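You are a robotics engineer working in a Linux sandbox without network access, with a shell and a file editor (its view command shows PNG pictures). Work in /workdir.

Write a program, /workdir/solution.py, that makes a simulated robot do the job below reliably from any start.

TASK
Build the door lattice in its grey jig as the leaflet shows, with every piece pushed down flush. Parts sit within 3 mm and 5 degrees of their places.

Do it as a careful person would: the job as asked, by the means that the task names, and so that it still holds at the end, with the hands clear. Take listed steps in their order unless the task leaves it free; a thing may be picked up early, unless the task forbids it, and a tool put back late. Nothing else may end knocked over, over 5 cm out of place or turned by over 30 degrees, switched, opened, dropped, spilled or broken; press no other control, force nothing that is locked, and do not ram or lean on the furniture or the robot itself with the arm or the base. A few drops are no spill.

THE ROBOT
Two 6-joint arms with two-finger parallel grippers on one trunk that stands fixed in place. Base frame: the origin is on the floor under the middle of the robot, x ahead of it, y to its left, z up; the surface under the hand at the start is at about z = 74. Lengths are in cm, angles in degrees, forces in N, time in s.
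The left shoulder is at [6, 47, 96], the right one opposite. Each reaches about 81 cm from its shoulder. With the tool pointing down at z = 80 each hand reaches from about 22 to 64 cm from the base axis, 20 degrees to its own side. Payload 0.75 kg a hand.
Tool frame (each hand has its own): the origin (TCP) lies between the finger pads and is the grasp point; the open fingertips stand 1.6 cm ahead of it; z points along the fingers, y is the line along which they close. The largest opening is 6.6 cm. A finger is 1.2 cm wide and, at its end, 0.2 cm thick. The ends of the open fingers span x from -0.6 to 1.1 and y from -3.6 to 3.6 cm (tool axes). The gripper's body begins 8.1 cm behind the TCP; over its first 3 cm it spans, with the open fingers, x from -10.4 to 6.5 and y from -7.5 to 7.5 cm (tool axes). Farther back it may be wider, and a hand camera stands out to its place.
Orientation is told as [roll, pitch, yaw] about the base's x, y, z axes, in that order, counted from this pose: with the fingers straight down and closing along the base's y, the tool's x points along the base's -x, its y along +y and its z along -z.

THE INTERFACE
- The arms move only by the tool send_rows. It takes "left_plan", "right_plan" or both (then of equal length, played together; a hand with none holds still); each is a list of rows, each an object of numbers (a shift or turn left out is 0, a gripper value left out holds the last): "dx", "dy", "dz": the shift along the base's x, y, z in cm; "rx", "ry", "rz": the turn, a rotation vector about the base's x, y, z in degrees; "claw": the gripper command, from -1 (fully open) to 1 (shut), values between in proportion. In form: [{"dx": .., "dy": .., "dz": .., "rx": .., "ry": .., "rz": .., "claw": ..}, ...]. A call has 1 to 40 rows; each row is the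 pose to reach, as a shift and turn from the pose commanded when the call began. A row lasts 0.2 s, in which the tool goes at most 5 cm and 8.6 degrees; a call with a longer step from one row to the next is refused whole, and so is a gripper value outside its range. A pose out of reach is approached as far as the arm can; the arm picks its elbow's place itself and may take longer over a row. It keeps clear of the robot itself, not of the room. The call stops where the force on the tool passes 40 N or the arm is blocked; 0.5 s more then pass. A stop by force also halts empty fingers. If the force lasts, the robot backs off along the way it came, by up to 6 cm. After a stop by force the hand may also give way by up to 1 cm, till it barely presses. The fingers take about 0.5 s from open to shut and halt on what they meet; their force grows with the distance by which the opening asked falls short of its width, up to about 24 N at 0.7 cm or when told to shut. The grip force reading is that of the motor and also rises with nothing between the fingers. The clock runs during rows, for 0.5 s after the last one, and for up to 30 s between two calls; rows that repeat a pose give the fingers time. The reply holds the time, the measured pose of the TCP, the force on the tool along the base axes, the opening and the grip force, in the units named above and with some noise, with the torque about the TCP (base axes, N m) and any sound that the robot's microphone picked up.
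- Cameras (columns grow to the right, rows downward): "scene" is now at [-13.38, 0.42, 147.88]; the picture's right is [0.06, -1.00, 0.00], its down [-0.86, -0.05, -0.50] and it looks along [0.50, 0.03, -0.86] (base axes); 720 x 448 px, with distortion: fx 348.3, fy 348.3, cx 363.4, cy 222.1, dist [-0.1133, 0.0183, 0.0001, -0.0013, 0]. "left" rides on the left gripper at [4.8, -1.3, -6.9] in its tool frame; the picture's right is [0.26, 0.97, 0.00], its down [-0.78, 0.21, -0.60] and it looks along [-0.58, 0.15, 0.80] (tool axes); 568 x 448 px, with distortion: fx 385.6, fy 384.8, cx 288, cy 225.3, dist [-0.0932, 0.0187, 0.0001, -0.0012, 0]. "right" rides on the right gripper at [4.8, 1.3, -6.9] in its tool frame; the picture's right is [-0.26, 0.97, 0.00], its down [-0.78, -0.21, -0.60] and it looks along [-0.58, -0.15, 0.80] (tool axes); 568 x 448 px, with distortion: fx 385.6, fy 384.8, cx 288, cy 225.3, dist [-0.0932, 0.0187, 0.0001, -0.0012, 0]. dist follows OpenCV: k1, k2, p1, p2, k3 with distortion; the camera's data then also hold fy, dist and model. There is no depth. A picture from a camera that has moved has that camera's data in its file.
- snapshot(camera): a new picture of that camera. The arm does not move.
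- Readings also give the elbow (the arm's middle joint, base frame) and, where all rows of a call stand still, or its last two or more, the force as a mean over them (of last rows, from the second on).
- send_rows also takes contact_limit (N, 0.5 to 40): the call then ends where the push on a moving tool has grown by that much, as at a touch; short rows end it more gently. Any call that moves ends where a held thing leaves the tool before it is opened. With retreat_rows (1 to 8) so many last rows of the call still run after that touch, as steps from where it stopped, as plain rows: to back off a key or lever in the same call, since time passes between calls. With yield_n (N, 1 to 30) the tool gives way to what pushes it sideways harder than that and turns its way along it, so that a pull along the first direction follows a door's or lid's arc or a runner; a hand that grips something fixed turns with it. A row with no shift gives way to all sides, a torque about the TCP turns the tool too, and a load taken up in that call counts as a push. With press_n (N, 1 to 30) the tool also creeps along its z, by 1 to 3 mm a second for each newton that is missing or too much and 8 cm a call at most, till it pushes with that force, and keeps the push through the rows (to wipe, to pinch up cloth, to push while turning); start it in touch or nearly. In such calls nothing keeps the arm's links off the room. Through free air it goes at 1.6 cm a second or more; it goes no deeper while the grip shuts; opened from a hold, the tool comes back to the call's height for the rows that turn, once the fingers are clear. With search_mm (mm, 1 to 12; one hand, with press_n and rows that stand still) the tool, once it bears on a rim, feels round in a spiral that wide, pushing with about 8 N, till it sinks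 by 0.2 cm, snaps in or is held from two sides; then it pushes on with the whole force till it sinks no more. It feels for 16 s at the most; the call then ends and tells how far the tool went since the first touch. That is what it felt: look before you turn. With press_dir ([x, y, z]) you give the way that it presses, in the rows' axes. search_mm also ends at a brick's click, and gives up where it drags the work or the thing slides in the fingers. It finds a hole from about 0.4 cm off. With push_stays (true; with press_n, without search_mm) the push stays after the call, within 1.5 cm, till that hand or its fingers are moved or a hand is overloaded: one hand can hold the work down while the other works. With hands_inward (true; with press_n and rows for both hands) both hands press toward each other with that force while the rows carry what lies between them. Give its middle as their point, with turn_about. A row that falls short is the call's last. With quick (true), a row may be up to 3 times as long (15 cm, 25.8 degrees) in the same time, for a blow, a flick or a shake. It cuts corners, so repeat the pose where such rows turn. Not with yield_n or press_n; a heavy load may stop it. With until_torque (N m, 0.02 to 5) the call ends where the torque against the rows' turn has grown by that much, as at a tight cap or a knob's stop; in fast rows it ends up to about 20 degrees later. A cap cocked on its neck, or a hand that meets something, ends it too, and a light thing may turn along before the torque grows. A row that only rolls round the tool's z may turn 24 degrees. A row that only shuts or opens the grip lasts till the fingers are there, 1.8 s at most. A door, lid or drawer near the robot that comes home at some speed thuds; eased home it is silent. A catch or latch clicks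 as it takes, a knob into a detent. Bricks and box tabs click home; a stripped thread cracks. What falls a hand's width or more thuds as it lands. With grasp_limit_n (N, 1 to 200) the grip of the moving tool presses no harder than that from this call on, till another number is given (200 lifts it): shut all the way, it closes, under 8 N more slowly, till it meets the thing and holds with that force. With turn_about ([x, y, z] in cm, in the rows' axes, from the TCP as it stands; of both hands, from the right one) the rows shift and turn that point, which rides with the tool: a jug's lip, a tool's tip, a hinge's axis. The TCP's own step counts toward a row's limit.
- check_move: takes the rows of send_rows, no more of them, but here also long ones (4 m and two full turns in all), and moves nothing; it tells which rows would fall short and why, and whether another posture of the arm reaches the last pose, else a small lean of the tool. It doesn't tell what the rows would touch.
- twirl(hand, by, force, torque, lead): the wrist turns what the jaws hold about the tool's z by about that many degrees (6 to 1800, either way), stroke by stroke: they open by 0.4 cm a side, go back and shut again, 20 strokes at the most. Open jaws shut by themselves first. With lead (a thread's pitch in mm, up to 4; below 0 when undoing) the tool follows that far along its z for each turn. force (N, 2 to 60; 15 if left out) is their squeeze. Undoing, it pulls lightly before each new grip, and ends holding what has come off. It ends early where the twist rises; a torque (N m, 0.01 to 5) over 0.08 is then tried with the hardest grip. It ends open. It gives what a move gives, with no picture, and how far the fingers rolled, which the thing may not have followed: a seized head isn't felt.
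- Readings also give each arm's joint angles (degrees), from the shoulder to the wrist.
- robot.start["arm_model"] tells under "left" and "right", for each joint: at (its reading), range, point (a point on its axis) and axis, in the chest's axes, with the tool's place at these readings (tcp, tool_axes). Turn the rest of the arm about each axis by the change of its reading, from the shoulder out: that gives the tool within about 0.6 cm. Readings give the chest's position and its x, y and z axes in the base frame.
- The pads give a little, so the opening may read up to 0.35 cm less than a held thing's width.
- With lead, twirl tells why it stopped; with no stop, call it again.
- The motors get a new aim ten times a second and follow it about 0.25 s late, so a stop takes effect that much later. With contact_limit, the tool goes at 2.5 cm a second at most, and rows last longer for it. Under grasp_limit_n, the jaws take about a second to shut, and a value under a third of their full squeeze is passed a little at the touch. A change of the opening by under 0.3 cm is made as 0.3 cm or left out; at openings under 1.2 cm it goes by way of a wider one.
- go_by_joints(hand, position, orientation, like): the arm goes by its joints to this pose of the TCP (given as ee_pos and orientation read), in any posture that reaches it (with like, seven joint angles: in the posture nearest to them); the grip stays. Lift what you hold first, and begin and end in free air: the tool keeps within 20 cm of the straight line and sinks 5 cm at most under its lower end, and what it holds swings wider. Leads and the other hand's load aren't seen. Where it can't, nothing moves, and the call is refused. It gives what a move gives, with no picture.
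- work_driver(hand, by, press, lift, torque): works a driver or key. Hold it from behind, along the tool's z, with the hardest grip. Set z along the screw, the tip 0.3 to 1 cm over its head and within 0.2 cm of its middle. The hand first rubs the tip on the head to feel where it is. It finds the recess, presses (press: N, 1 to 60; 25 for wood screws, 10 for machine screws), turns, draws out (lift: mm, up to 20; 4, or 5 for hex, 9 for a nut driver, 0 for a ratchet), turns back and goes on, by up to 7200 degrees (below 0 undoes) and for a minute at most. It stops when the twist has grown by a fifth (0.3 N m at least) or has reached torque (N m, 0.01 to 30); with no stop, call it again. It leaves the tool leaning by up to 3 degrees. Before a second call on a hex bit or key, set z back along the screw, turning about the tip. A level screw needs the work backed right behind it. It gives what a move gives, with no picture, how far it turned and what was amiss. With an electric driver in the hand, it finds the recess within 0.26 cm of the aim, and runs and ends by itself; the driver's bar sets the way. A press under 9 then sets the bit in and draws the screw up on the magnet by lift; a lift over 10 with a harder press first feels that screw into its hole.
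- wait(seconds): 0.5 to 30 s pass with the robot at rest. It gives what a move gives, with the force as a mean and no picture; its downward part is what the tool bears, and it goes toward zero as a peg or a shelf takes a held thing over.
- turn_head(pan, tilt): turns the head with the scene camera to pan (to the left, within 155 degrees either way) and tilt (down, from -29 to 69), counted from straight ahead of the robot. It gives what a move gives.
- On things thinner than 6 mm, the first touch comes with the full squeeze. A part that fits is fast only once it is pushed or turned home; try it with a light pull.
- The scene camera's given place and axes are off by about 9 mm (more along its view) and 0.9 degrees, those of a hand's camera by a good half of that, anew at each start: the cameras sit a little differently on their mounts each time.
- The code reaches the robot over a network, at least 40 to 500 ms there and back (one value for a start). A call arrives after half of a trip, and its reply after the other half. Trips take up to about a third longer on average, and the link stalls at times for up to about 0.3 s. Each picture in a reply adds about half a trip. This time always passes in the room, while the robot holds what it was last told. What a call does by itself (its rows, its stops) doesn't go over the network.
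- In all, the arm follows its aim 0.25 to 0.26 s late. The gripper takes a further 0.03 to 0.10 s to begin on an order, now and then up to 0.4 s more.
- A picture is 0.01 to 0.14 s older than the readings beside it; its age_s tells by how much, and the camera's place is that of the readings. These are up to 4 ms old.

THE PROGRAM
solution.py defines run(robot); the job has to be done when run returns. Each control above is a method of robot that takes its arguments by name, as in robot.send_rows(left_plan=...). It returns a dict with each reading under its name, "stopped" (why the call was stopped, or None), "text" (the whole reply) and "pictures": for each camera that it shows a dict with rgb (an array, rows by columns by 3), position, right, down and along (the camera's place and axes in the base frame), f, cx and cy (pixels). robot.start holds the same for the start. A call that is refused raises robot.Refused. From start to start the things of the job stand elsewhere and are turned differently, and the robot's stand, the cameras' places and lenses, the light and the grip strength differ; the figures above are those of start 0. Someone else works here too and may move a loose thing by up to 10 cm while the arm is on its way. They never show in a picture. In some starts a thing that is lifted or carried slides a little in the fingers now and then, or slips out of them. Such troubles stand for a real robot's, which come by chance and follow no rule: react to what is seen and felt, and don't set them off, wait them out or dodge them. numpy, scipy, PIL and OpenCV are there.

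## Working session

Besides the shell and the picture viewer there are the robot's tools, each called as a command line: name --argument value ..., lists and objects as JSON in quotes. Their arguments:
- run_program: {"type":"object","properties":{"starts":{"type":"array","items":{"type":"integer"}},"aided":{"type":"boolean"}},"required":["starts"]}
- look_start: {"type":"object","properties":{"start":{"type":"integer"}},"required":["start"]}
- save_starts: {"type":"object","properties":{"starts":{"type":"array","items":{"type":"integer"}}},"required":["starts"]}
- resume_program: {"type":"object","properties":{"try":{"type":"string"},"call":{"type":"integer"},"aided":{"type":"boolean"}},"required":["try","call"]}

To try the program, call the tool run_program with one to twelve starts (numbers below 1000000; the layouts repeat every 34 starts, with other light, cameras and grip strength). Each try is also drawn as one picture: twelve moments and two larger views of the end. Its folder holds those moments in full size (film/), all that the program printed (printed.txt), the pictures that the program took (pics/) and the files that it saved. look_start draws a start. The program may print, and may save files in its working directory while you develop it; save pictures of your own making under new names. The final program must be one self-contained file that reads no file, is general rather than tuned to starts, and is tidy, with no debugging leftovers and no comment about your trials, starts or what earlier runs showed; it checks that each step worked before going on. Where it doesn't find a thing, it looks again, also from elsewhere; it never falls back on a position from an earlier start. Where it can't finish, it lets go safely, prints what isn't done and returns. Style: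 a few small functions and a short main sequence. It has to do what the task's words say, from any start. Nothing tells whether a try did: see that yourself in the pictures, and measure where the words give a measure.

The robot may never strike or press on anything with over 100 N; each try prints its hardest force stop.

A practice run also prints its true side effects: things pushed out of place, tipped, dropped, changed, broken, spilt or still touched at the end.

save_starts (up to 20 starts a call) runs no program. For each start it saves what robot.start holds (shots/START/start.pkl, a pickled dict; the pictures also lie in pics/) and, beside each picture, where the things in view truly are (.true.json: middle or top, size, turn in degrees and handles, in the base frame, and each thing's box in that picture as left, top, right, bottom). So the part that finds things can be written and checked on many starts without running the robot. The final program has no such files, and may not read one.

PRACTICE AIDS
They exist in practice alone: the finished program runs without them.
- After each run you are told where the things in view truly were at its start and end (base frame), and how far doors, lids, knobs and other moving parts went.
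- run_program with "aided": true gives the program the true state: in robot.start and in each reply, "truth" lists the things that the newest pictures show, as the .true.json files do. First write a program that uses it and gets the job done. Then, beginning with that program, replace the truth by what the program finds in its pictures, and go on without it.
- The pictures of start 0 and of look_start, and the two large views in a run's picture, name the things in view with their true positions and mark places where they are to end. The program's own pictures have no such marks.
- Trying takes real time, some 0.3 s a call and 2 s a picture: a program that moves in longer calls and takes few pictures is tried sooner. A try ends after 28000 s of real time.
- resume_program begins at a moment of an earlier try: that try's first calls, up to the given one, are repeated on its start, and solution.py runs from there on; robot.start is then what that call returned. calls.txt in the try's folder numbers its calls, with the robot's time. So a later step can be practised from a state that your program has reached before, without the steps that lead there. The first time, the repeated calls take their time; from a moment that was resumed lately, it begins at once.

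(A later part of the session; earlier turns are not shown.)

```bash
cd /workdir && ls && wc -l src/*.py && cat src/10_geom.py src/20_vision.py
```

```text
__pycache__
dev
pics
runs
shots
solution.py
src
src_032
src_037
src_040
start0
tmp
  271 src/10_geom.py
  287 src/20_vision.py
  233 src/30_arm.py
   64 src/40_survey.py
  145 src/50_holds.py
  149 src/60_bench.py
  402 src/70_moves.py
   63 src/80_main.py
 1614 total
"""Builds the door lattice in its jig.

The program fits the edges of the kit's known shapes to its pictures. From the jig, each arm first learns where
its hand truly is. Then each piece, in the leaflet's order, is looked at, carried, felt into its joints and pushed
down, till the pictures show it flush. A piece that has been moved or has fallen is sought and taken up again.

Lengths are in cm and angles in degrees. Poses are 4 x 4 matrices in the jig's frame: its origin
is the middle of the jig at the height of the rim, x points away from the robot and y to its left.
"""
from contextlib import suppress
from itertools import islice, product

import cv2
import numpy as np
from scipy.optimize import least_squares
from scipy.spatial.transform import Rotation

inv, norm = np.linalg.inv, np.linalg.norm


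class Trouble(Exception):
    """A step did not work out."""


# ------------------------------------------------------------------------------------ poses

def pose(x=0.0, y=0.0, z=0.0, rx=0.0, ry=0.0, rz=0.0):
    """A shift and a turn, the turn given as a rotation vector."""
    T = np.eye(4)
    T[:3, :3] = cv2.Rodrigues(np.radians([rx, ry, rz]).astype(float))[0]
    T[:3, 3] = x, y, z
    return T


def frame(axes, origin):
    T = np.eye(4)
    T[:3, :3] = Rotation.from_matrix(axes).as_matrix()
    T[:3, 3] = origin
    return T


def six(T):
    """The six numbers from which pose() makes T."""
    return np.r_[T[:3, 3], Rotation.from_matrix(T[:3, :3]).as_rotvec(degrees=True)]


def change(A, B):
    """The shift and the turn from A to B, along the outer axes."""
    return np.r_[B[:3, 3] - A[:3, 3], six(B @ inv(A))[3:]]


def changed(A, step):
    B = pose(0, 0, 0, *step[3:]) @ A
    B[:3, 3] = A[:3, 3] + step[:3]
    return B


def carry(T, points):
    return np.asarray(points, float) @ T[:3, :3].T + T[:3, 3]


def raised(T, height):
    return pose(z=height) @ T


def unit(v):
    return v / np.maximum(norm(v, axis=-1, keepdims=True), 1e-9)


def heading(v):
    return np.degrees(np.arctan2(v[1], v[0]))


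# ------------------------------------------------------------------------------------ shapes

COLOUR = {'jig': (205, 216, 220), 'mat': (98, 122, 155), 'tray': (205, 178, 137),
          'dark': (138, 102, 84), 'light': (255, 238, 202), 'strip': (222, 150, 100),
          'ring': (175, 75, 62), 'robot': (20, 20, 20)}
HEIGHT = 1.6
FLOOR, TABLE, GROOVE = -0.9, -2.1, -1.8
INNER, OUTER, CELL = 3.3, 10.2, 6.6
WIDTH = {'dark': 1.2, 'light': 0.6, 'strip': 0.5, 'ring': 5.0}
LENGTH = {'dark': 23.6, 'light': 23.6, 'strip': 8.37, 'ring': 5.0}
PLAY, RING_FLATS = 0.04, 5.92
TIP = np.array([0.34, 0.0, 1.57])


def ring_of(outline, z):
    return np.c_[outline, np.full(len(outline), z)]


def oblong(x0, x1, y0, y1):
    return np.array([[x0, y0], [x1, y0], [x1, y1], [x0, y1]], float)


def prism(outline, z0, z1, turn=0):
    return carry(pose(rz=turn), [ring_of(outline, z0), ring_of(outline, z1)])


def box(x0, x1, y0, y1, z0, z1, turn=0):
    return prism(oblong(x0, x1, y0, y1), z0, z1, turn)


class Shape:
    """Convex blocks of one colour, each given by the corners of its two end faces."""

    def __init__(self, kind, blocks):
        self.kind, self.colour = kind, np.array(COLOUR[kind], float)
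        self.blocks = blocks
        self.planes, edges = [], []
        for low, high in blocks:
            low_next, high_next = np.roll(low, -1, 0), np.roll(high, -1, 0)
            ends = [np.cross(face[1] - face[0], face[2] - face[1]) for face in (low, high)]
            normals = unit(np.r_[np.cross(high_next - low, high - low_next), ends])
            points = np.r_[(low + high_next) / 2, low[:1], high[:1]]
            normals *= np.sign(((points - np.r_[low, high].mean(0)) * normals).sum(1))[:, None]
            self.planes.append((normals, (normals * points).sum(1)))
            edges += [*zip(low, low_next), *zip(high, high_next), *zip(low, high)]
        self.edges = np.array(edges)

    def moved(self, T):
        return Shape(self.kind, [carry(T, block) for block in self.blocks])


def lap_cuts():
    """Where the laps of a bar, and the pockets of the jig, begin and end."""
    half = [OUTER + 0.6 + PLAY, OUTER - 0.6 - PLAY, INNER + 0.3 + PLAY, INNER - 0.3 - PLAY]
    return [-c for c in half] + half[::-1]


def jig_shape():
    cuts = lap_cuts()
    blocks = [box(-13.2, 13.2, -13.2, 13.2, TABLE, FLOOR)]
    for turn in (0, 90, 180, 270):
        blocks += [box(11.86, 13.2, -13.2, 13.2, TABLE, 0, turn),
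                   box(cuts[7], 13.2, cuts[7], 13.2, TABLE, 0, turn)]
        blocks += [box(10.88, 12, cuts[i], cuts[i + 1], FLOOR, 0, turn) for i in (1, 3, 5)]
    return Shape('jig', blocks)


def lap_level(laps_up):
    return (-HEIGHT / 2, 0) if laps_up else (0, HEIGHT / 2)


def bar_shape(kind, laps_up):
    w, end = WIDTH[kind] / 2, LENGTH[kind] / 2
    cuts = [-end, *lap_cuts(), end]
    return Shape(kind, [box(-end, end, -w, w, *lap_level(laps_up))] +
                 [box(cuts[i], cuts[i + 1], -w, w, -HEIGHT / 2, HEIGHT / 2) for i in range(0, 10, 2)])


def strip_shape(laps_up):
    w, end = WIDTH['strip'] / 2, LENGTH['strip'] / 2
    half = [[w + PLAY, -w], [end - w, -w], [end, 0], [end - w, w], [w + PLAY, w]]
    return Shape('strip', [box(-1, 1, -w, w, *lap_level(laps_up))] +
                 [prism(half, -HEIGHT / 2, HEIGHT / 2, turn) for turn in (0, 180)])


def ring_shape(out=WIDTH['ring'] / 2, wall=0.6):
    cut, hole = RING_FLATS / 2 ** 0.5 - out, out - wall
    mitre = (cut + out) / 2
    side = [[hole, -hole], [mitre, -mitre], [out, -cut], [out, cut], [mitre, mitre], [hole, hole]]
    return Shape('ring', [prism(side, -HEIGHT / 2, HEIGHT / 2, turn) for turn in (0, 90, 180, 270)])


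def finger_blocks(margin=0.0):
    """The finger on the tool's +y side, as it stands when shut: its point, its middle and its root."""
    grow = margin * np.array([-1, 1, -1, 1])
    tip, neck, waist, root = (ring_of(oblong(*np.array(sides) + grow), z) for *sides, z in (
        (-0.14, 0.84, -0.01, 0.165, 1.53 + margin), (-1.3, 1.43, 0.32, 1.65, -1.5),
        (-2.0, 2.3, 0.42, 2.4, -2.6), (-3.0, 2.85, 0.55, 2.8, -4.0)))
    tip[1:3] += 0.029 * (tip - neck)[1:3]
    return [(tip, neck), (neck, waist), (waist, root), box(-3.0, 2.85, 0.55, 2.8, -8, -4.0)]


TRAYS = [(-13.2, 12.2, 16.03, 43.43), (-12.77, 9.37, -29.5, -16.47)]
BENCH = [(jig_shape(), np.eye(4)),
         (Shape('tray', [box(*tray, TABLE, -1.4) for tray in TRAYS]), np.eye(4)),
         (Shape('mat', [box(-200, 200, -200, 200, TABLE - 1, TABLE)]), np.eye(4))]
FINGER_POINT, FINGER_SHADE = Shape('robot', finger_blocks()[:1]), Shape('robot', finger_blocks(0.06))
FINGER_ROOT = Shape('robot', FINGER_SHADE.blocks[1:])
PALM = Shape('robot', [box(-2.7, 2.7, -7.7, 7.7, -11.3, -8), box(-3, 3, -3, 3, -23, -11),
                       box(-10.6, -3, -2.5, 2.5, -16.5, -10.3), box(2.7, 6.7, -2.5, 2.5, -9.3, -5.9)])


class Piece:
    """A piece of the lattice, where it is and where it belongs. Its x runs along it, its origin is its middle."""

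    def __init__(self, name, kind, laps_up, at, lost=False):
        self.name, self.kind, self.laps_up = name, kind, laps_up
        self.at, self.lost, self.place = at, lost, None
        self.strayed, self.tried = False, []
        self.width, self.length = WIDTH[kind], LENGTH[kind]
        self.is_bar, self.is_ring = kind in ('dark', 'light'), kind == 'ring'
        self.shape = (ring_shape() if self.is_ring else
                      bar_shape(kind, laps_up) if self.is_bar else strip_shape(laps_up))
        self.turns = [pose(rz=turn) for turn in range(0, 360, 90 if self.is_ring else 180)]
        self.ends = np.array([carry(turn, (self.length / 2, 0, 0)) for turn in self.turns])
        side = (np.linspace((2.2, -1.6, 0), (2.2, 1.6, 0), 4) if self.is_ring else
                np.linspace((0.06, 0, 0), (0.47, 0, 0), 7) * self.length)
        self.core = np.concatenate([carry(turn, side) for turn in self.turns])

    def alike(self, at):
        """The poses in which it looks the same as in this one."""
        return [at @ turn for turn in self.turns]

    def aligned(self):
        """Where it is, told with its x as near as can be to that of its place."""
        return max(self.alike(self.at), key=lambda at: at[:3, 0] @ self.place[:3, 0])

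    def roll(self):
        """The turn about its length that brings the side which is now up to where its top is; to lean is to lie."""
        return max((0,) if self.is_ring else (0, 90, -90, 180),
                   key=lambda roll: (self.at @ pose(rx=roll))[2, 2] + 0.4 * (roll % 180 > 0))

    def untwisted(self):
        """Its pose without the roll that closing fingers take out."""
        return self.at if self.is_ring else self.at @ pose(rx=-heading((self.at @ pose(rx=self.roll()))[2, 2:0:-1]))

    def section(self, roll):
        """Its width and height when it lies with such a roll."""
        return (HEIGHT, self.width) if roll % 180 else (self.width, HEIGHT)

    def thickness(self):
        """Its height as it now lies."""
        return np.abs(self.at[2, 1:3]) @ (0 if self.is_ring else self.width, HEIGHT)

    def misfit(self):
        """How far its ends stray sideways from their places, and how high each stands above its place."""
        misses = carry(self.aligned(), self.ends) - carry(self.place, self.ends)
        return norm(misses[:, :2], axis=1).max() if self.at[2, 2] > 0.85 else np.inf, misses[:, 2]

    def spread(self, along, aside, up):
        """Doubts about its pose, from those about the place of its ends."""
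        pitch, yaw = np.degrees([up, aside]) / (self.length / 2)
        return np.array([along, aside, up, pitch if self.is_ring else min(10 * up, 3), pitch, yaw])

    def is_flush(self, within=0.17):
        stray, heights = self.misfit()
        return stray < 0.3 and heights.max() < within

    def has_entered(self):
        """Whether it has found its joints, so that a push would send it home."""
        stray, heights = self.misfit()
        if not self.is_bar:
            return stray < 0.25 and heights.mean() < 1.45
        if self.laps_up:
            return stray < 0.25 and heights.max() < 0.5
        return abs(self.at[2, 1]) < 0.15 and heights.mean() < (1.45 if stray < 0.13 else 1.12) and stray < 0.25


def kit():
    """The bars and strips, each in its groove, and the rings, which have yet to be found."""
    z = GROOVE + HEIGHT / 2
    bars = [Piece(f'bar {i + 1}', 'dark' if i % 4 in (0, 3) else 'light', i < 4, pose(-0.5, y, z))
            for i, y in enumerate((17.5, 21.03, 24.3, 27.83, 31.62, 35.15, 38.42, 41.96))]
    strips = [Piece(f'strip {i + 1}', 'strip', i < 4, pose(-7.7 if i < 4 else 4.3, -17.6 - 3.595 * (i % 4), z))
              for i in range(8)]
    pieces = bars + strips + [Piece(f'ring {i + 1}', 'ring', True, pose(0, -35, z), lost=True) for i in range(4)]
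    for piece, place in zip(pieces, leaflet()):
        piece.place = place
    return pieces


def leaflet():
    """The places in the leaflet's order: lower bars, upper bars, lower strips, upper strips, rings."""
    z, lines = FLOOR + HEIGHT / 2, (OUTER, INNER, -INNER, -OUTER)
    corners = [(x, y) for x in (CELL, -CELL) for y in (CELL, -CELL)]
    return ([pose(x, 0, z, rz=90) for x in lines] + [pose(0, y, z) for y in lines] +
            [pose(x, y, z, rz=heading((x, y)) + turn) for turn in (0, 90) for x, y in corners] +
            [pose(x, y, z, rz=45) for x, y in ((CELL, 0), (0, CELL), (0, -CELL), (-CELL, 0))])


# ------------------------------------------------------------------------------------ seeing

UNSEEN = 0.25
HUE_BOOST = 3.0 * np.eye(3) - 2.0 / 3


class View:
    """A picture, with the pose that the robot reads for its camera and the pose found for it."""

    def __init__(self, picture):
        self.rgb = picture['rgb']
        self.image = cv2.GaussianBlur(self.rgb.astype(np.float32), (0, 0), 0.7)
        self.focus = np.array([picture['f'], picture.get('fy', picture['f'])], float)
        self.centre = np.array([picture['cx'], picture['cy']], float)
        self.dist = np.array(picture.get('dist', np.zeros(5)), float)
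        self.read = frame(np.c_[picture['right'], picture['down'], picture['along']], picture['position'])
        self.at = self.read
        self.shades = []

    def pixels(self, points):
        """Pixels of points that are given in the camera's frame."""
        depth = np.maximum(points[..., 2], 1e-2)
        x, y = points[..., 0] / depth, points[..., 1] / depth
        k1, k2, p1, p2, _ = self.dist
        r2 = np.minimum(x * x + y * y, 2.5)
        radial = 1 + r2 * (k1 + k2 * r2)
        return np.stack([x * radial + 2 * p1 * x * y + p2 * (r2 + 2 * x * x),
                         y * radial + 2 * p2 * x * y + p1 * (r2 + 2 * y * y)], -1) * self.focus + self.centre

    def rays(self, step):
        """The rays (x, y, 1) of every so many pixels."""
        uv = np.stack(np.meshgrid(*(np.arange(0.0, size, step) for size in self.rgb.shape[1::-1])), -1)
        matrix = np.r_[np.c_[np.diag(self.focus), self.centre], [[0, 0, 1]]]
        return cv2.convertPointsToHomogeneous(cv2.undistortPoints(uv.reshape(-1, 1, 2), matrix, self.dist))[:, 0]

    def slid(self, at, level):
        """A pose, slid along the line of sight to another level."""
        sight = (at - self.at)[:3, 3]
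        return pose(*sight * (level - at[2, 3]) / sight[2]) @ at

    def from_above(self, xs, ys, z):
        """The picture as it falls on a level grid; black where the camera does not see it."""
        x, y = np.meshgrid(xs, ys, indexing='ij')
        uv = self.pixels(carry(inv(self.at), np.stack([x, y, np.full_like(x, z)], -1))).astype(np.float32)
        return cv2.remap(self.image, uv, None, cv2.INTER_LINEAR)


def lookup(image, uv):
    return cv2.remap(image, uv.astype(np.float32), None, cv2.INTER_LINEAR, borderMode=cv2.BORDER_REPLICATE)


def cast(things, camera, rays):
    """For rays (x, y, 1) in the camera's frame: the depth, the expected colour and the thing they meet."""
    depth, colour, owner = np.full(len(rays), 1e4), np.zeros((len(rays), 3)), np.full(len(rays), -1)
    for index, (shape, at) in enumerate(things):
        local = inv(camera) @ at
        eye = inv(local)[:3, 3]
        for block, (normals, offsets) in zip(shape.blocks, shape.planes):
            corners = carry(local, block).reshape(-1, 3)
            near = np.arange(len(rays) if corners[:, 2].max() > 0 else 0)
            if corners[:, 2].min() > 0.1:
                flat = corners[:, :2] / corners[:, 2:]
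                (x0, y0), (x1, y1) = flat.min(0), flat.max(0)
                near = np.flatnonzero((rays[:, 0] > x0) & (rays[:, 0] < x1) & (rays[:, 1] > y0) & (rays[:, 1] < y1))
            if not len(near):
                continue
            slope = rays[near] @ local[:3, :3] @ normals.T + 1e-12
            reach = (offsets - normals @ eye) / slope
            entry = np.where(slope < 0, reach, -1e9)
            enter, leave = entry.max(1), np.where(slope > 0, reach, 1e9).min(1)
            hit = (enter > 0) & (enter < leave) & (enter < depth[near])
            light = 0.5 + 0.5 * np.clip(normals @ at[2, :3], -0.5, 1)
            depth[near[hit]], owner[near[hit]] = enter[hit], index
            colour[near[hit]] = shape.colour * light[entry.argmax(1)[hit], None]
    return depth, colour, owner


def edge_points(view, shape, at, spacing):
    """Points along the edges of a shape that fall inside the picture, and the edges' directions."""
    local = inv(view.at) @ at
    start, run = shape.edges[:, 0], shape.edges[:, 1] - shape.edges[:, 0]
    distance = np.maximum(norm(carry(local, start + run / 2), axis=1), 8)
    counts = np.clip(np.round(norm(run, axis=1) / distance * view.focus[0] / spacing), 1, 150).astype(int)
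    counts[norm(run, axis=1) > 80] = 0
    edge = np.repeat(np.arange(len(run)), counts)
    share = (np.arange(len(edge)) - np.repeat(np.cumsum(counts) - counts, counts) + 0.5) / counts[edge]
    points = start[edge] + run[edge] * share[:, None]
    seen = carry(local, points)
    uv = view.pixels(seen)
    inside = ((seen[:, 2] > 1) & (norm(seen[:, :2], axis=1) < 1.4 * seen[:, 2]) &
              (uv > 4).all(1) & (uv < np.array(view.rgb.shape[1::-1]) - 5).all(1))
    return points[inside], seen[inside], unit(run[edge[inside]]) @ local[:3, :3].T


class Outline:
    """The points on the edges of things that should show in a view, and the colour step across each."""

    def __init__(self, view, things, wanted=None, spacing=5.0):
        wanted = range(len(things)) if wanted is None else wanted
        parts = [edge_points(view, *things[i], spacing) for i in wanted]
        owner = np.repeat(wanted, [len(part[0]) for part in parts])
        points, seen, along = (np.concatenate(column) for column in zip(*parts))
        across = np.cross(unit(seen), along)
        side = unit(across) * norm(seen, axis=1, keepdims=True) / view.focus[0]
        rays = np.concatenate([seen + step * side for step in (-2, -0.05, 0.05, 2, -4, 4)])
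        depth, colour, met = cast(things + view.shades, view.at, rays / rays[:, 2:])
        depth, colour, met = depth.reshape(6, -1), colour.reshape(6, -1, 3), met.reshape(6, -1)
        front, size = np.where(depth[1] < depth[2], met[1], met[2]), norm(colour[2] - colour[1], axis=1)
        shows = ((np.abs(np.minimum(depth[1], depth[2]) - seen[:, 2]) < 0.04) & (front == owner) &
                 (met[:4] < len(things)).all(0) & (norm(across, axis=1) > 0.15))
        stands_out = ((size > 25) & (norm(colour[[0, 3]] - colour[1:3], axis=2) < 1).all(0) &
                      (norm(colour[4:] - colour[1:3], axis=2) < 2 * size).all(0))
        good = shows & stands_out
        self.view, self.owner, self.points = view, owner[good], points[good]
        self.step = unit((colour[2] - colour[1])[good] @ HUE_BOOST) @ HUE_BOOST
        self.uv = view.pixels(seen[good])
        tangent = unit(view.pixels(seen[good] + 0.01 * along[good]) - self.uv)
        normal = tangent[:, ::-1] * [1, -1]
        self.normal = normal * np.sign(((view.pixels(seen[good] + side[good]) - self.uv) * normal).sum(1))[:, None]
        self.world = np.zeros_like(self.points)
        for i in wanted:
            self.world[self.owner == i] = carry(things[i][1], self.points[self.owner == i])

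    def match(self, reach):
        """Looks across each point, up to reach pixels, for the expected colour step."""
        self.found, self.weight = self.uv, np.zeros(len(self.uv))
        if not len(self.uv):
            return self
        offsets = np.arange(-reach - 1, reach + 1.01, 0.5)
        line = self.uv[:, None] + offsets[:, None] * self.normal[:, None]
        tangent = (self.normal[:, ::-1] * [1, -1])[:, None]
        profile = sum(lookup(self.view.image, line + k * tangent) for k in (-1, 0, 1)) / 3
        rise = ((profile[:, 2:] - profile[:, :-2]) * self.step[:, None]).sum(2)
        offsets = offsets[1:-1]
        best = (rise * np.exp(-0.5 * (offsets / (reach + 0.5)) ** 2))[:, 1:-1].argmax(1) + 1
        before, peak, after = (rise[np.arange(len(rise)), best + k] for k in (-1, 0, 1))
        fine = 0.5 * (before - after) / np.minimum(before - 2 * peak + after, -1e-6)
        self.found = self.uv + (offsets[best] + 0.5 * np.clip(fine, -1, 1))[:, None] * self.normal
        self.weight = np.where((peak > 6) & (np.abs(fine) < 1), np.minimum(peak / 25, 1), 0)
        return self

    def misses(self, seen):
        """By how many pixels points in the camera's frame miss the edges that were found."""
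        return ((self.view.pixels(seen) - self.found) * self.normal).sum(1)

    def hits(self):
        return (self.weight > 0) & (np.abs(((self.uv - self.found) * self.normal).sum(1)) < 1.0)

    def contrast(self, uv, blur):
        """How well the picture bears out the colour steps, for many sets of pixels at once."""
        image = cv2.GaussianBlur(self.view.image, (0, 0), blur)
        gap = 1.2 * blur * self.normal
        rise = ((lookup(image, uv + gap) - lookup(image, uv - gap)) * self.step).sum(-1)
        return np.tanh(rise / 50).sum(-1)


def scatter(points, steps):
    """Copies of the points, each copy moved by one row of steps."""
    turns = Rotation.from_rotvec(steps[:, 3:], degrees=True).as_matrix()
    return points @ turns.transpose(0, 2, 1) + steps[:, None, :3]


def evolve(score, spread, rounds=6, crowd=1500):
    """The step of six numbers that scores best, by random search in a narrowing cloud."""
    random = np.random.default_rng(0)
    spread = np.array(spread, float)
    steps = random.normal(size=(crowd, 6)) * spread
    steps[0] = 0
    for k in range(rounds):
        elite = steps[np.argsort(-score(steps, 0.7 ** k))[:crowd // 40]]
        offspring = np.repeat(elite, 19, 0)
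        steps = np.r_[elite, offspring + random.normal(size=offspring.shape) * spread * 0.3 * 0.62 ** k]
    return elite[0]


def search_camera(view, things, spread, blur=6.0):
    """Moves the view's camera, from far off, to where the things fit the picture best."""
    outline = Outline(view, things, spacing=18)
    seen = carry(inv(view.at), outline.world)
    step = evolve(lambda steps, k: outline.contrast(view.pixels(scatter(seen, steps)), max(blur * k, 1)), spread)
    view.at = view.at @ inv(pose(*step))


def solve(residuals, spread, so_far, scale):
    """Robust Gauss-Newton steps, with each unknown held near -so_far by its spread."""
    x = np.zeros(len(spread))
    r = residuals(x)
    J = np.stack([(residuals(x + 1e-3 * e) - r) / 1e-3 for e in np.eye(len(x))], 1)
    hold = (0.5 / spread) ** 2
    for _ in range(8):
        weight = 1 / (1 + ((r + J @ x) / scale) ** 2)
        x = -np.linalg.solve(J.T @ (J * weight[:, None]) + np.diag(hold), J.T @ (weight * r) + hold * so_far)
    return x


def fit_camera(view, things, spread=(0.1,) * 3 + (0.2,) * 3, reaches=(4, 2)):
    """Refines the view's camera on the edges of the things; gives the share of them that it finds."""
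    so_far = np.zeros(6)
    for reach in reaches:
        outline = Outline(view, things).match(reach)
        seen = carry(inv(view.at), outline.world)
        step = solve(lambda x: outline.weight * outline.misses(carry(pose(*x), seen)),
                     np.array(spread), so_far, max(reach / 5, 0.4))
        view.at, so_far = view.at @ inv(pose(*step)), so_far + step
    hits = (outline.weight > 0) & (np.abs(outline.misses(carry(pose(*step), seen))) < 0.7)
    return hits.sum() / max(len(hits), 100)


def search_shape(views, things, shape, at, spread, blur=0.25):
    """The pose, within about spread of the given one, at which a shape fits the pictures best."""
    outlines = [Outline(view, things + [(shape, at)], [len(things)], spacing=8) for view in views]
    outlines = [outline for outline in outlines if len(outline.uv)]

    def score(steps, k):
        total = -((steps / spread) ** 2).sum(1)
        for o in outlines:
            local = inv(o.view.at) @ at
            size = o.view.focus[0] / max(norm(local[:3, 3]), 8)
            total += o.contrast(o.view.pixels(carry(local, scatter(o.points, steps))), max(blur * size * k, 0.8))
        return total

    return at @ pose(*evolve(score, spread))


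def fit_shape(views, things, shape, at, spread=(0.3,) * 3 + (3.0,) * 3, reaches=(6, 3, 2)):
    """Refines the pose of a shape on its edges; gives it with the share of them that it finds."""
    so_far = np.zeros(6)
    for reach in reaches:
        outlines = [Outline(view, things + [(shape, at)], [len(things)], 3).match(reach) for view in views]

        def misses(x):
            return np.concatenate([o.misses(carry(inv(o.view.at) @ at @ pose(*x), o.points)) for o in outlines])

        weight = np.concatenate([o.weight for o in outlines])
        step = solve(lambda x: weight * misses(x), np.array(spread) / 3, so_far, max(reach / 5, 0.5))
        hits = (weight > 0) & (np.abs(misses(step)) < 1.0)
        at, so_far = at @ pose(*step), so_far + step
    return at, hits.sum() / max(len(hits), 40)


def locate(views, things, shape, guesses, spread):
    """The best fit of a shape near any of the guessed poses, and the share of its edges that show there."""
    fits = []
    for at in guesses:
        for scale in (1, 0.4) if max(spread[:3]) > 0.45 else (1,):
            at = search_shape(views, things, shape, at, scale * np.array(spread), 0.6 * scale * max(spread[:3]))
        fits.append(fit_shape(views, things, shape, at, spread, (3, 2, 2)))
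    return max(fits, key=lambda fit: fit[1])


def tints(colours):
    """Colours as a brightness and two hues, in units that just tell the things here apart."""
    r, g, b = np.moveaxis(np.log(colours + 8), -1, 0)
    return np.stack([(r + g + b) / 1.5, (r - g) / 0.1, (g - b) / 0.1], -1)


def evidence(view, things, kind):
    """A map at half size of where a view shows the colour of a kind of piece, though no known thing has it there."""
    def unlike(colour):
        return np.min([norm(seen - tints(np.multiply(colour, light)), axis=2) for light in (0.3, 0.5, 0.75, 1)], 0)

    rays, seen = view.rays(2), tints(view.image[::2, ::2])
    depth, expected, owner = cast(things + view.shades, view.at, rays)
    x, y, _ = carry(view.at, rays * depth[:, None]).T
    on_mat = (x > -33) & (x < (35 if kind == 'ring' else 14.5)) & (y > -59) & (y < 44)
    known, expected = ((owner < len(things)) & on_mat).reshape(seen.shape[:2]), tints(expected).reshape(seen.shape)
    seen -= np.median((seen - expected)[known], 0) if known.any() else 0
    rivals = [norm(seen - np.roll(expected, (i, j), (0, 1)), axis=2) for i in (-1, 0, 1) for j in (-1, 0, 1)]
    rivals.append(unlike(COLOUR['strip' if kind == 'ring' else 'ring']))
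    found = np.clip(np.min(rivals, 0) - unlike(COLOUR[kind]), 0, 1).astype(np.float32)
    return np.where(known, cv2.morphologyEx(found, cv2.MORPH_OPEN, np.ones((2, 2))), np.float32(UNSEEN))


def search_colour(views, maps, points, at, spread):
    """The pose, within about spread of the given one, at which most of the points fall on evidence; and their share."""
    def score(steps, k):
        total = -0.003 * ((steps / spread) ** 2).sum(1)
        for view, found in zip(views, maps):
            uv = view.pixels(carry(inv(view.at) @ at, scatter(points, steps))).astype(np.float32) / 2
            blurred = cv2.GaussianBlur(found, (0, 0), max(5 * k, 1.5))
            total += cv2.remap(blurred, uv, None, cv2.INTER_LINEAR, borderValue=UNSEEN).mean(1)
        return total / len(views)

    step = evolve(score, spread, rounds=10, crowd=16000)
    return at @ pose(*step), score(step[None], 0)[0]
```

```bash
cd /workdir && cat src/30_arm.py src/40_survey.py
```

```text
# ------------------------------------------------------------------------------------ the arms

DOWN = np.diag([-1.0, 1.0, -1.0, 1.0])
UPPER_ARM, FOREARM, HAND = (5.955, 0, 30), 30.0, 19.98
FULL_OPENING = 6.6
ROW_KEYS = ('dx', 'dy', 'dz', 'rx', 'ry', 'rz')
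MODEL_SPREAD = np.r_[[2.5] * 6, 0.03, 0.15, [0.5] * 2, [2.0] * 3, 0.15, 0.15, [0.08] * 3, [0.4] * 3]
SOFTNESS = np.array([0.18, 0.18, 0.18, 0.87, 0.57, 2.0])
LOWEST_AIM, HIGHEST_AIM = [-174, -100, 13, -174, 4, -174], [174, 69.9, 176, 174, 125, 174]


def hand_pose(tip, yaw=0.0, lean=0.0, cross=0.0):
    """The tool with its fingertips at tip, turned by yaw, leaning ahead by lean and to its left by cross."""
    return pose(*tip, rz=yaw) @ pose(rx=cross) @ pose(ry=-lean) @ DOWN @ pose(*-TIP)


def links(q):
    """Elbow, wrist and tool, seen from the shoulder, for the six joint angles."""
    elbow = pose(rz=q[0]) @ pose(ry=q[1]) @ pose(*UPPER_ARM, ry=q[2])
    wrist = elbow @ pose(z=FOREARM, rz=q[3])
    return elbow, wrist, wrist @ pose(ry=q[4]) @ pose(z=HAND, rz=q[5])


def joint_angles(tool):
    """The joint angles for a tool pose seen from the shoulder; the arm is stretched if it is too far."""
    wrist = tool[:3, 3] - HAND * tool[:3, 2]
    upper, crank = norm(UPPER_ARM), np.arctan2(UPPER_ARM[0], UPPER_ARM[2])
    bend = np.arccos(np.clip((wrist @ wrist - upper ** 2 - FOREARM ** 2) / (2 * upper * FOREARM), -1, 1))
    tilt = np.arctan2(norm(wrist[:2]), wrist[2]) - np.arctan2(FOREARM * np.sin(bend), upper + FOREARM * np.cos(bend))
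    waist, shoulder, elbow = heading(wrist), np.degrees(tilt - crank), np.degrees(bend + crank)
    M = inv(pose(rz=waist) @ pose(ry=shoulder + elbow)) @ tool
    return np.array([waist, shoulder, elbow, heading(M[:2, 2]), np.degrees(np.arccos(np.clip(M[2, 2], -1, 1))),
                     heading((-M[2, 0], M[2, 1]))])


def slack(q):
    """How many degrees the arm stays inside the range in which it moves well."""
    return min(70 - q[1], (q[2] - 18) / 2, 165 - q[2], 120 - abs(q[3]), (q[4] - 12) / 2, 120 - q[4], 168 - abs(q[5]))


def sag(q, softness):
    """How far shoulder, elbow and wrist give under the arm's own weight."""
    elbow, wrist, tool = links(q)
    hand = tool[:3, 3] - 9 * tool[:3, 2]
    out = pose(rz=q[0])[:3, 0]
    weight = np.cross(hand - wrist[:3, 3], (0, 0, -0.07))
    loads = (0.14 * wrist[:3, 3] @ out - 8, 0.11 * (wrist - elbow)[:3, 3] @ out - 3.3,
             weight @ wrist[:3, 2], weight @ wrist[:3, 1])
    return np.r_[0, softness * loads, 0]


def droop_and_friction(q):
    """How far each joint hangs from its aim, and how much farther friction holds it back."""
    load = sag(q, np.ones(4))
    return ([0, 1.467, 0.615, 0.03, -0.05, -0.05] + load * [0, 0.166, 0.132, 0.87, 0.565, 0],
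            [0.28, 0.83, 0.37, 0.12, 0.06, 0.23] + load * [0, 0.052, 0, 0, 0.2, 0])


def fingers(tool, opening, finger=FINGER_SHADE):
    return [(finger, tool @ pose(y=opening / 2)), (finger, tool @ pose(y=-opening / 2) @ np.diag([1, -1, 1, 1]))]


class Arm:
    """One arm. Its joint readings are off, so it learns from its camera where its hand truly is."""

    def __init__(self, robot, side):
        self.robot, self.side, self.sign = robot, side, 1 if side == 'left' else -1
        start = robot.start
        self.shoulder = np.add(start['chest position'], start['arm_model'][side]['point'][1]).round()
        self.note(start)
        self.aim, self.strain, self.stopped = self.q.copy(), np.zeros(6), False
        self.given_camera = inv(self.read_tool(self.q)) @ View(start['pictures'][side]).read
        self.camera = self.given_camera
        self.jig, self.model, self.sightings = np.eye(4), np.zeros(len(MODEL_SPREAD)), []

    def note(self, reply):
        axes = Rotation.from_euler('xyz', reply[f'{self.side}_orientation'], degrees=True).as_matrix()
        self.q = joint_angles(frame(axes, reply[f'{self.side}_ee_pos'] - self.shoulder) @ DOWN)
        self.opening, self.posture = reply[f'{self.side}_grip_width'], list(reply[f'{self.side}_joint angles'])

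    def read_tool(self, q):
        return pose(*self.shoulder) @ links(q)[2]

    def mount(self, model):
        """The shoulder in the jig's frame."""
        return inv(self.jig) @ pose(*self.shoulder + model[10:13], *model[13:15])

    def tool(self, q=None, model=None):
        """Where the tool truly is, now or at other joint readings."""
        q, model = self.q if q is None else q, self.model if model is None else model
        return self.mount(model) @ links(q + model[:6] + sag(q, model[6:10]))[2] @ pose(*model[15:])

    def joints(self, tool):
        """The joint readings at which the tool truly has this pose."""
        q = joint_angles(inv(self.mount(self.model)) @ tool @ inv(pose(*self.model[15:]))) - self.model[:6]
        return q - sag(q, self.model[6:10])

    def tip(self):
        return carry(self.tool(), TIP)

    def learn(self, view):
        """Fits the arm's errors to all that its camera has seen, this view included."""
        def residuals(model):
            return np.concatenate([change(self.tool(q, model), tool) / ([0.03] * 3 + [0.08] * 3)
                                   for q, tool in self.sightings] + [model / MODEL_SPREAD])

        self.sightings.append((self.q, view.at @ inv(self.camera)))
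        fit = least_squares(residuals, self.model, loss='soft_l1', f_scale=2, x_scale=MODEL_SPREAD, max_nfev=12)
        self.model = fit.x

    def snapshot(self):
        """A new picture of the hand's camera, placed where the arm believes it is."""
        view = View(self.robot.snapshot(camera=self.side)['pictures'][self.side])
        view.at = self.tool() @ self.camera
        view.shades = fingers(self.tool(), self.opening)
        return view

    def order(self, control, **arguments):
        try:
            reply = getattr(self.robot, control)(**arguments)
        except self.robot.Refused as refusal:
            raise Trouble(f'the {self.side} arm refused: {refusal}')
        self.note(reply)
        return reply

    def send(self, aims, opening=None, **options):
        """Plays rows of joint aims and notes where the arm got to."""
        rows = [self.aim]
        for aim in np.clip(aims, LOWEST_AIM, HIGHEST_AIM):
            step = change(self.read_tool(rows[-1]), self.read_tool(aim))
            rows += list(np.linspace(rows[-1], aim, int(max(norm(step[:3]) / 4, norm(step[3:]) / 7.5)) + 2)[1:])
        for first in range(1, len(rows), 40):
            start, batch = self.read_tool(self.aim), rows[first:first + 40]
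            plan = [dict(zip(ROW_KEYS, change(start, self.read_tool(q)).tolist())) for q in batch]
            if opening is not None:
                plan[0]['claw'] = float(np.clip(1 - 2 * opening / FULL_OPENING, -1, 1))
            reply = self.order('send_rows', **{f'{self.side}_plan': plan}, **options)
            self.aim = batch[-1]
            if reply['stopped'] or 'out of reach' in reply['text']:
                self.aim, self.strain, self.stopped = self.q, np.zeros(6), True
                raise Trouble(f'the {self.side} arm was stopped')

    def jump(self, tool):
        """Goes by the joints through free air; after it the aim is known exactly."""
        q = self.joints(tool)
        goal = self.read_tool(q)
        angles = Rotation.from_matrix((goal @ DOWN)[:3, :3]).as_euler('xyz', degrees=True)
        self.order('go_by_joints', hand=self.side, position=goal[:3, 3].tolist(), orientation=angles.tolist(),
                   like=self.posture)
        self.aim, self.strain, self.stopped = q, np.zeros(6), False

    def recover(self):
        """After a stop, lifts the hand and makes sure of its aim again."""
        if self.stopped:
            self.move(self.above(7), pace=1)
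            self.jump(self.tool())

    def inward(self, tool):
        return unit((self.mount(self.model) - tool)[:3, 3] * [1, 1, 0])

    def in_reach(self, tool):
        """The pose, drawn toward the shoulder as far as it must be."""
        inward = self.inward(tool)
        for _ in range(80):
            q = self.joints(tool)
            if q[1] < 70.2 and q[2] > 16:
                break
            tool = pose(*0.2 * inward) @ tool
        return tool

    def path(self, start, goal, pace, rows=1):
        """Joint readings along a straight way of the fingertips, at about pace cm a row; the wrist rolls as it can."""
        first, last = self.joints(start)[5], self.joints(goal)[5]
        start, goal = start @ pose(*TIP, rz=-first), goal @ pose(*TIP, rz=-last)
        step = change(start, goal)
        turn = norm(step[3:] + (last - first) * start[:3, 2])
        count = int(np.ceil(max(norm(step[:3]) / pace, turn / min(6, 4 * pace), rows)))
        return [self.joints(self.in_reach(changed(start, step * k) @ pose(rz=first + (last - first) * k) @ pose(*-TIP)))
                for k in np.arange(1, count + 1) / count]

    def led(self, way, forces=(0, 0, 0)):
        """Aims that run ahead of the joint readings in a way by as much as friction holds each joint back.

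        With forces (N), they run farther ahead, so that the fingertips come to push like that."""
        droop, friction = droop_and_friction(self.q)
        aims, last = [], self.q
        lead = np.clip((self.aim - self.strain + droop - last) / friction, -1, 1)
        for q, self.strain in zip(way, np.broadcast_to(forces, (len(way), 3)) @ self.levers(way[-1]).T * SOFTNESS):
            droop, friction = droop_and_friction(q)
            lead, last = np.clip(lead + (q - last) / 0.04, -1, 1), q
            aims.append(q + lead * friction - droop + self.strain)
        return aims

    def levers(self, q):
        """The torque on each joint for a force of 1 N at the fingertips, along each axis."""
        tips = [carry(self.tool(q + step), TIP) for step in np.r_[np.zeros((1, 6)), np.eye(6)] * np.degrees(0.001)]
        return 10 * (tips[1:] - tips[0])

    def move(self, *tools, pace=2.0, opening=None):
        """Moves through these poses, to within some millimetres."""
        way, start = [], self.tool()
        for tool in tools:
            way += self.path(start, tool, pace)
            start = tool
        self.send(self.led(way), opening)

    def above(self, level):
        """The tool straight above where it is, with its fingertips at least at a level."""
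        return raised(self.tool(), max(level - self.tip()[2], 0))

    def grip(self, opening, rows=3, **options):
        self.send([self.aim] * rows, opening, **options)

    def settle(self, tool, within, tries=4):
        """Comes down on a pose in free air, and sets the fingertips right to within so much along the tool's axes."""
        shift = np.zeros(3)
        for _ in range(tries):
            self.move(pose(*shift) @ raised(tool, 0.3), pose(*shift) @ tool, pace=0.15)
            miss = self.tip() - carry(tool, TIP)
            print('      settle', miss)  # DEBUG
            if norm(miss @ tool[:3, :3] / within * [1, 1, 0.7]) < 1:
                break
            shift -= 0.5 * miss

    def rest(self):
        """Takes the strain off the joints, so that they do not creep."""
        self.send([self.aim] * 2)

    def body(self):
        """The hand, as it hides things from the other cameras."""
        return fingers(self.tool(), self.opening) + [(PALM, self.tool())]


# ------------------------------------------------------------------------------------ finding the bench

def find_jig(view, things):
    """The jig's pose in the base frame, from a picture of the scene camera; None if it does not show."""
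    grid, table = 0.25, 74.0
    xs, ys = np.arange(15, 105, grid), np.arange(-70, 75, grid)
    top = view.from_above(xs, ys, table + 1.5)
    brightness = top.sum(2) + 1
    wood = np.clip(12 * (top[..., 0] - top[..., 2]) / brightness, -1, 1) * (brightness > 150)
    offsets = np.stack(np.meshgrid(np.arange(-24, 24, grid), np.arange(-36, 50, grid), [0], indexing='ij'), -1)[:, :, 0]
    best = []
    for yaw in np.arange(-15, 15.1, 1.5):
        x, y, _ = np.moveaxis(carry(pose(rz=-yaw), offsets), -1, 0)
        pattern = sum(weight * ((x > x0 - m) & (x < x1 + m) & (y > y0 - m) & (y < y1 + m))
                      for x0, x1, y0, y1 in TRAYS for weight, m in ((2, 0), (-1, 2.5)))
        _, score, _, (column, row) = cv2.minMaxLoc(cv2.matchTemplate(wood, pattern.astype(np.float32), cv2.TM_CCORR))
        best.append((score, xs[row] + 24, ys[column] + 36, yaw))
    _, x, y, yaw = max(best)
    view.at = inv(pose(x, y, table - TABLE, rz=yaw)) @ view.read
    search_camera(view, things, [1, 1, 1.5, 0.3, 0.3, 1], blur=3)
    if fit_camera(view, things, (2,) * 6, (3, 2, 2)) < 0.5:
        return None
    jig, view.at = six(view.read @ inv(view.at)), view.read
    return view.slid(pose(*jig[:3], rz=jig[5]), table - TABLE)


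def find_fingers(arm):
    """Finds where the hand's camera sits, from the fingertips in its picture."""
    backdrop = (Shape('jig', [box(-200, 200, -200, 200, 20, 21)]), np.eye(4))
    for opening in (FULL_OPENING, 5.5, 4.5, 6.0):
        arm.grip(opening)
        view = arm.snapshot()
        view.at, view.shades = arm.given_camera, fingers(np.eye(4), arm.opening, FINGER_ROOT)
        things = fingers(np.eye(4), arm.opening, FINGER_POINT) + [backdrop]
        for spread, blur in ((0.7, 25), (0.25, 6)):
            search_camera(view, things, [spread] * 3 + [0.01] * 3, blur)
        if fit_camera(view, things, [0.5] * 3 + [0.15] * 3, (16, 10, 6, 3, 2, 2)) > 0.74:
            arm.camera = view.at
            return arm.grip(FULL_OPENING)
    raise Trouble(f'the {arm.side} camera does not show its fingers')


SURVEY = [((-8, 8, 14), -35, 10, 0), ((-8, 4, 9), -10, 15, -10), ((2, 6, 7), -40, 38, 0), ((-2, 10, 7), -90, 25, 15),
          ((-6, 2, 6), 0, 35, 0), ((-9, 8, 6), -70, 0, 0), ((-14, 14, 8), -20, 0, 0), ((-12, 24, 9), -50, 15, 0)]


def calibrate(arm, things):
    """Looks at the jig from a round of poses, and learns from that where the hand truly is."""
    for (x, y, z), yaw, lean, cross in SURVEY:
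        arm.move(hand_pose((x, y * arm.sign, z), yaw * arm.sign, lean, cross * arm.sign))
        if arm.camera is arm.given_camera:
            find_fingers(arm)
        view = arm.snapshot()
        doubt = 0.5 ** len(arm.sightings)
        if doubt > 0.1:
            search_camera(view, things, np.array([1.6] * 3 + [3.0] * 3) * doubt, max(12 * doubt, 4))
        share = fit_camera(view, things, (1,) * 3 + (2,) * 3, (5, 3, 2))
        print('  cal', arm.side, round(share, 2))  # DEBUG
        if share > 0.55:
            arm.learn(view)
    if len(arm.sightings) < 5:
        raise Trouble(f'the {arm.side} camera does not show the jig')
```

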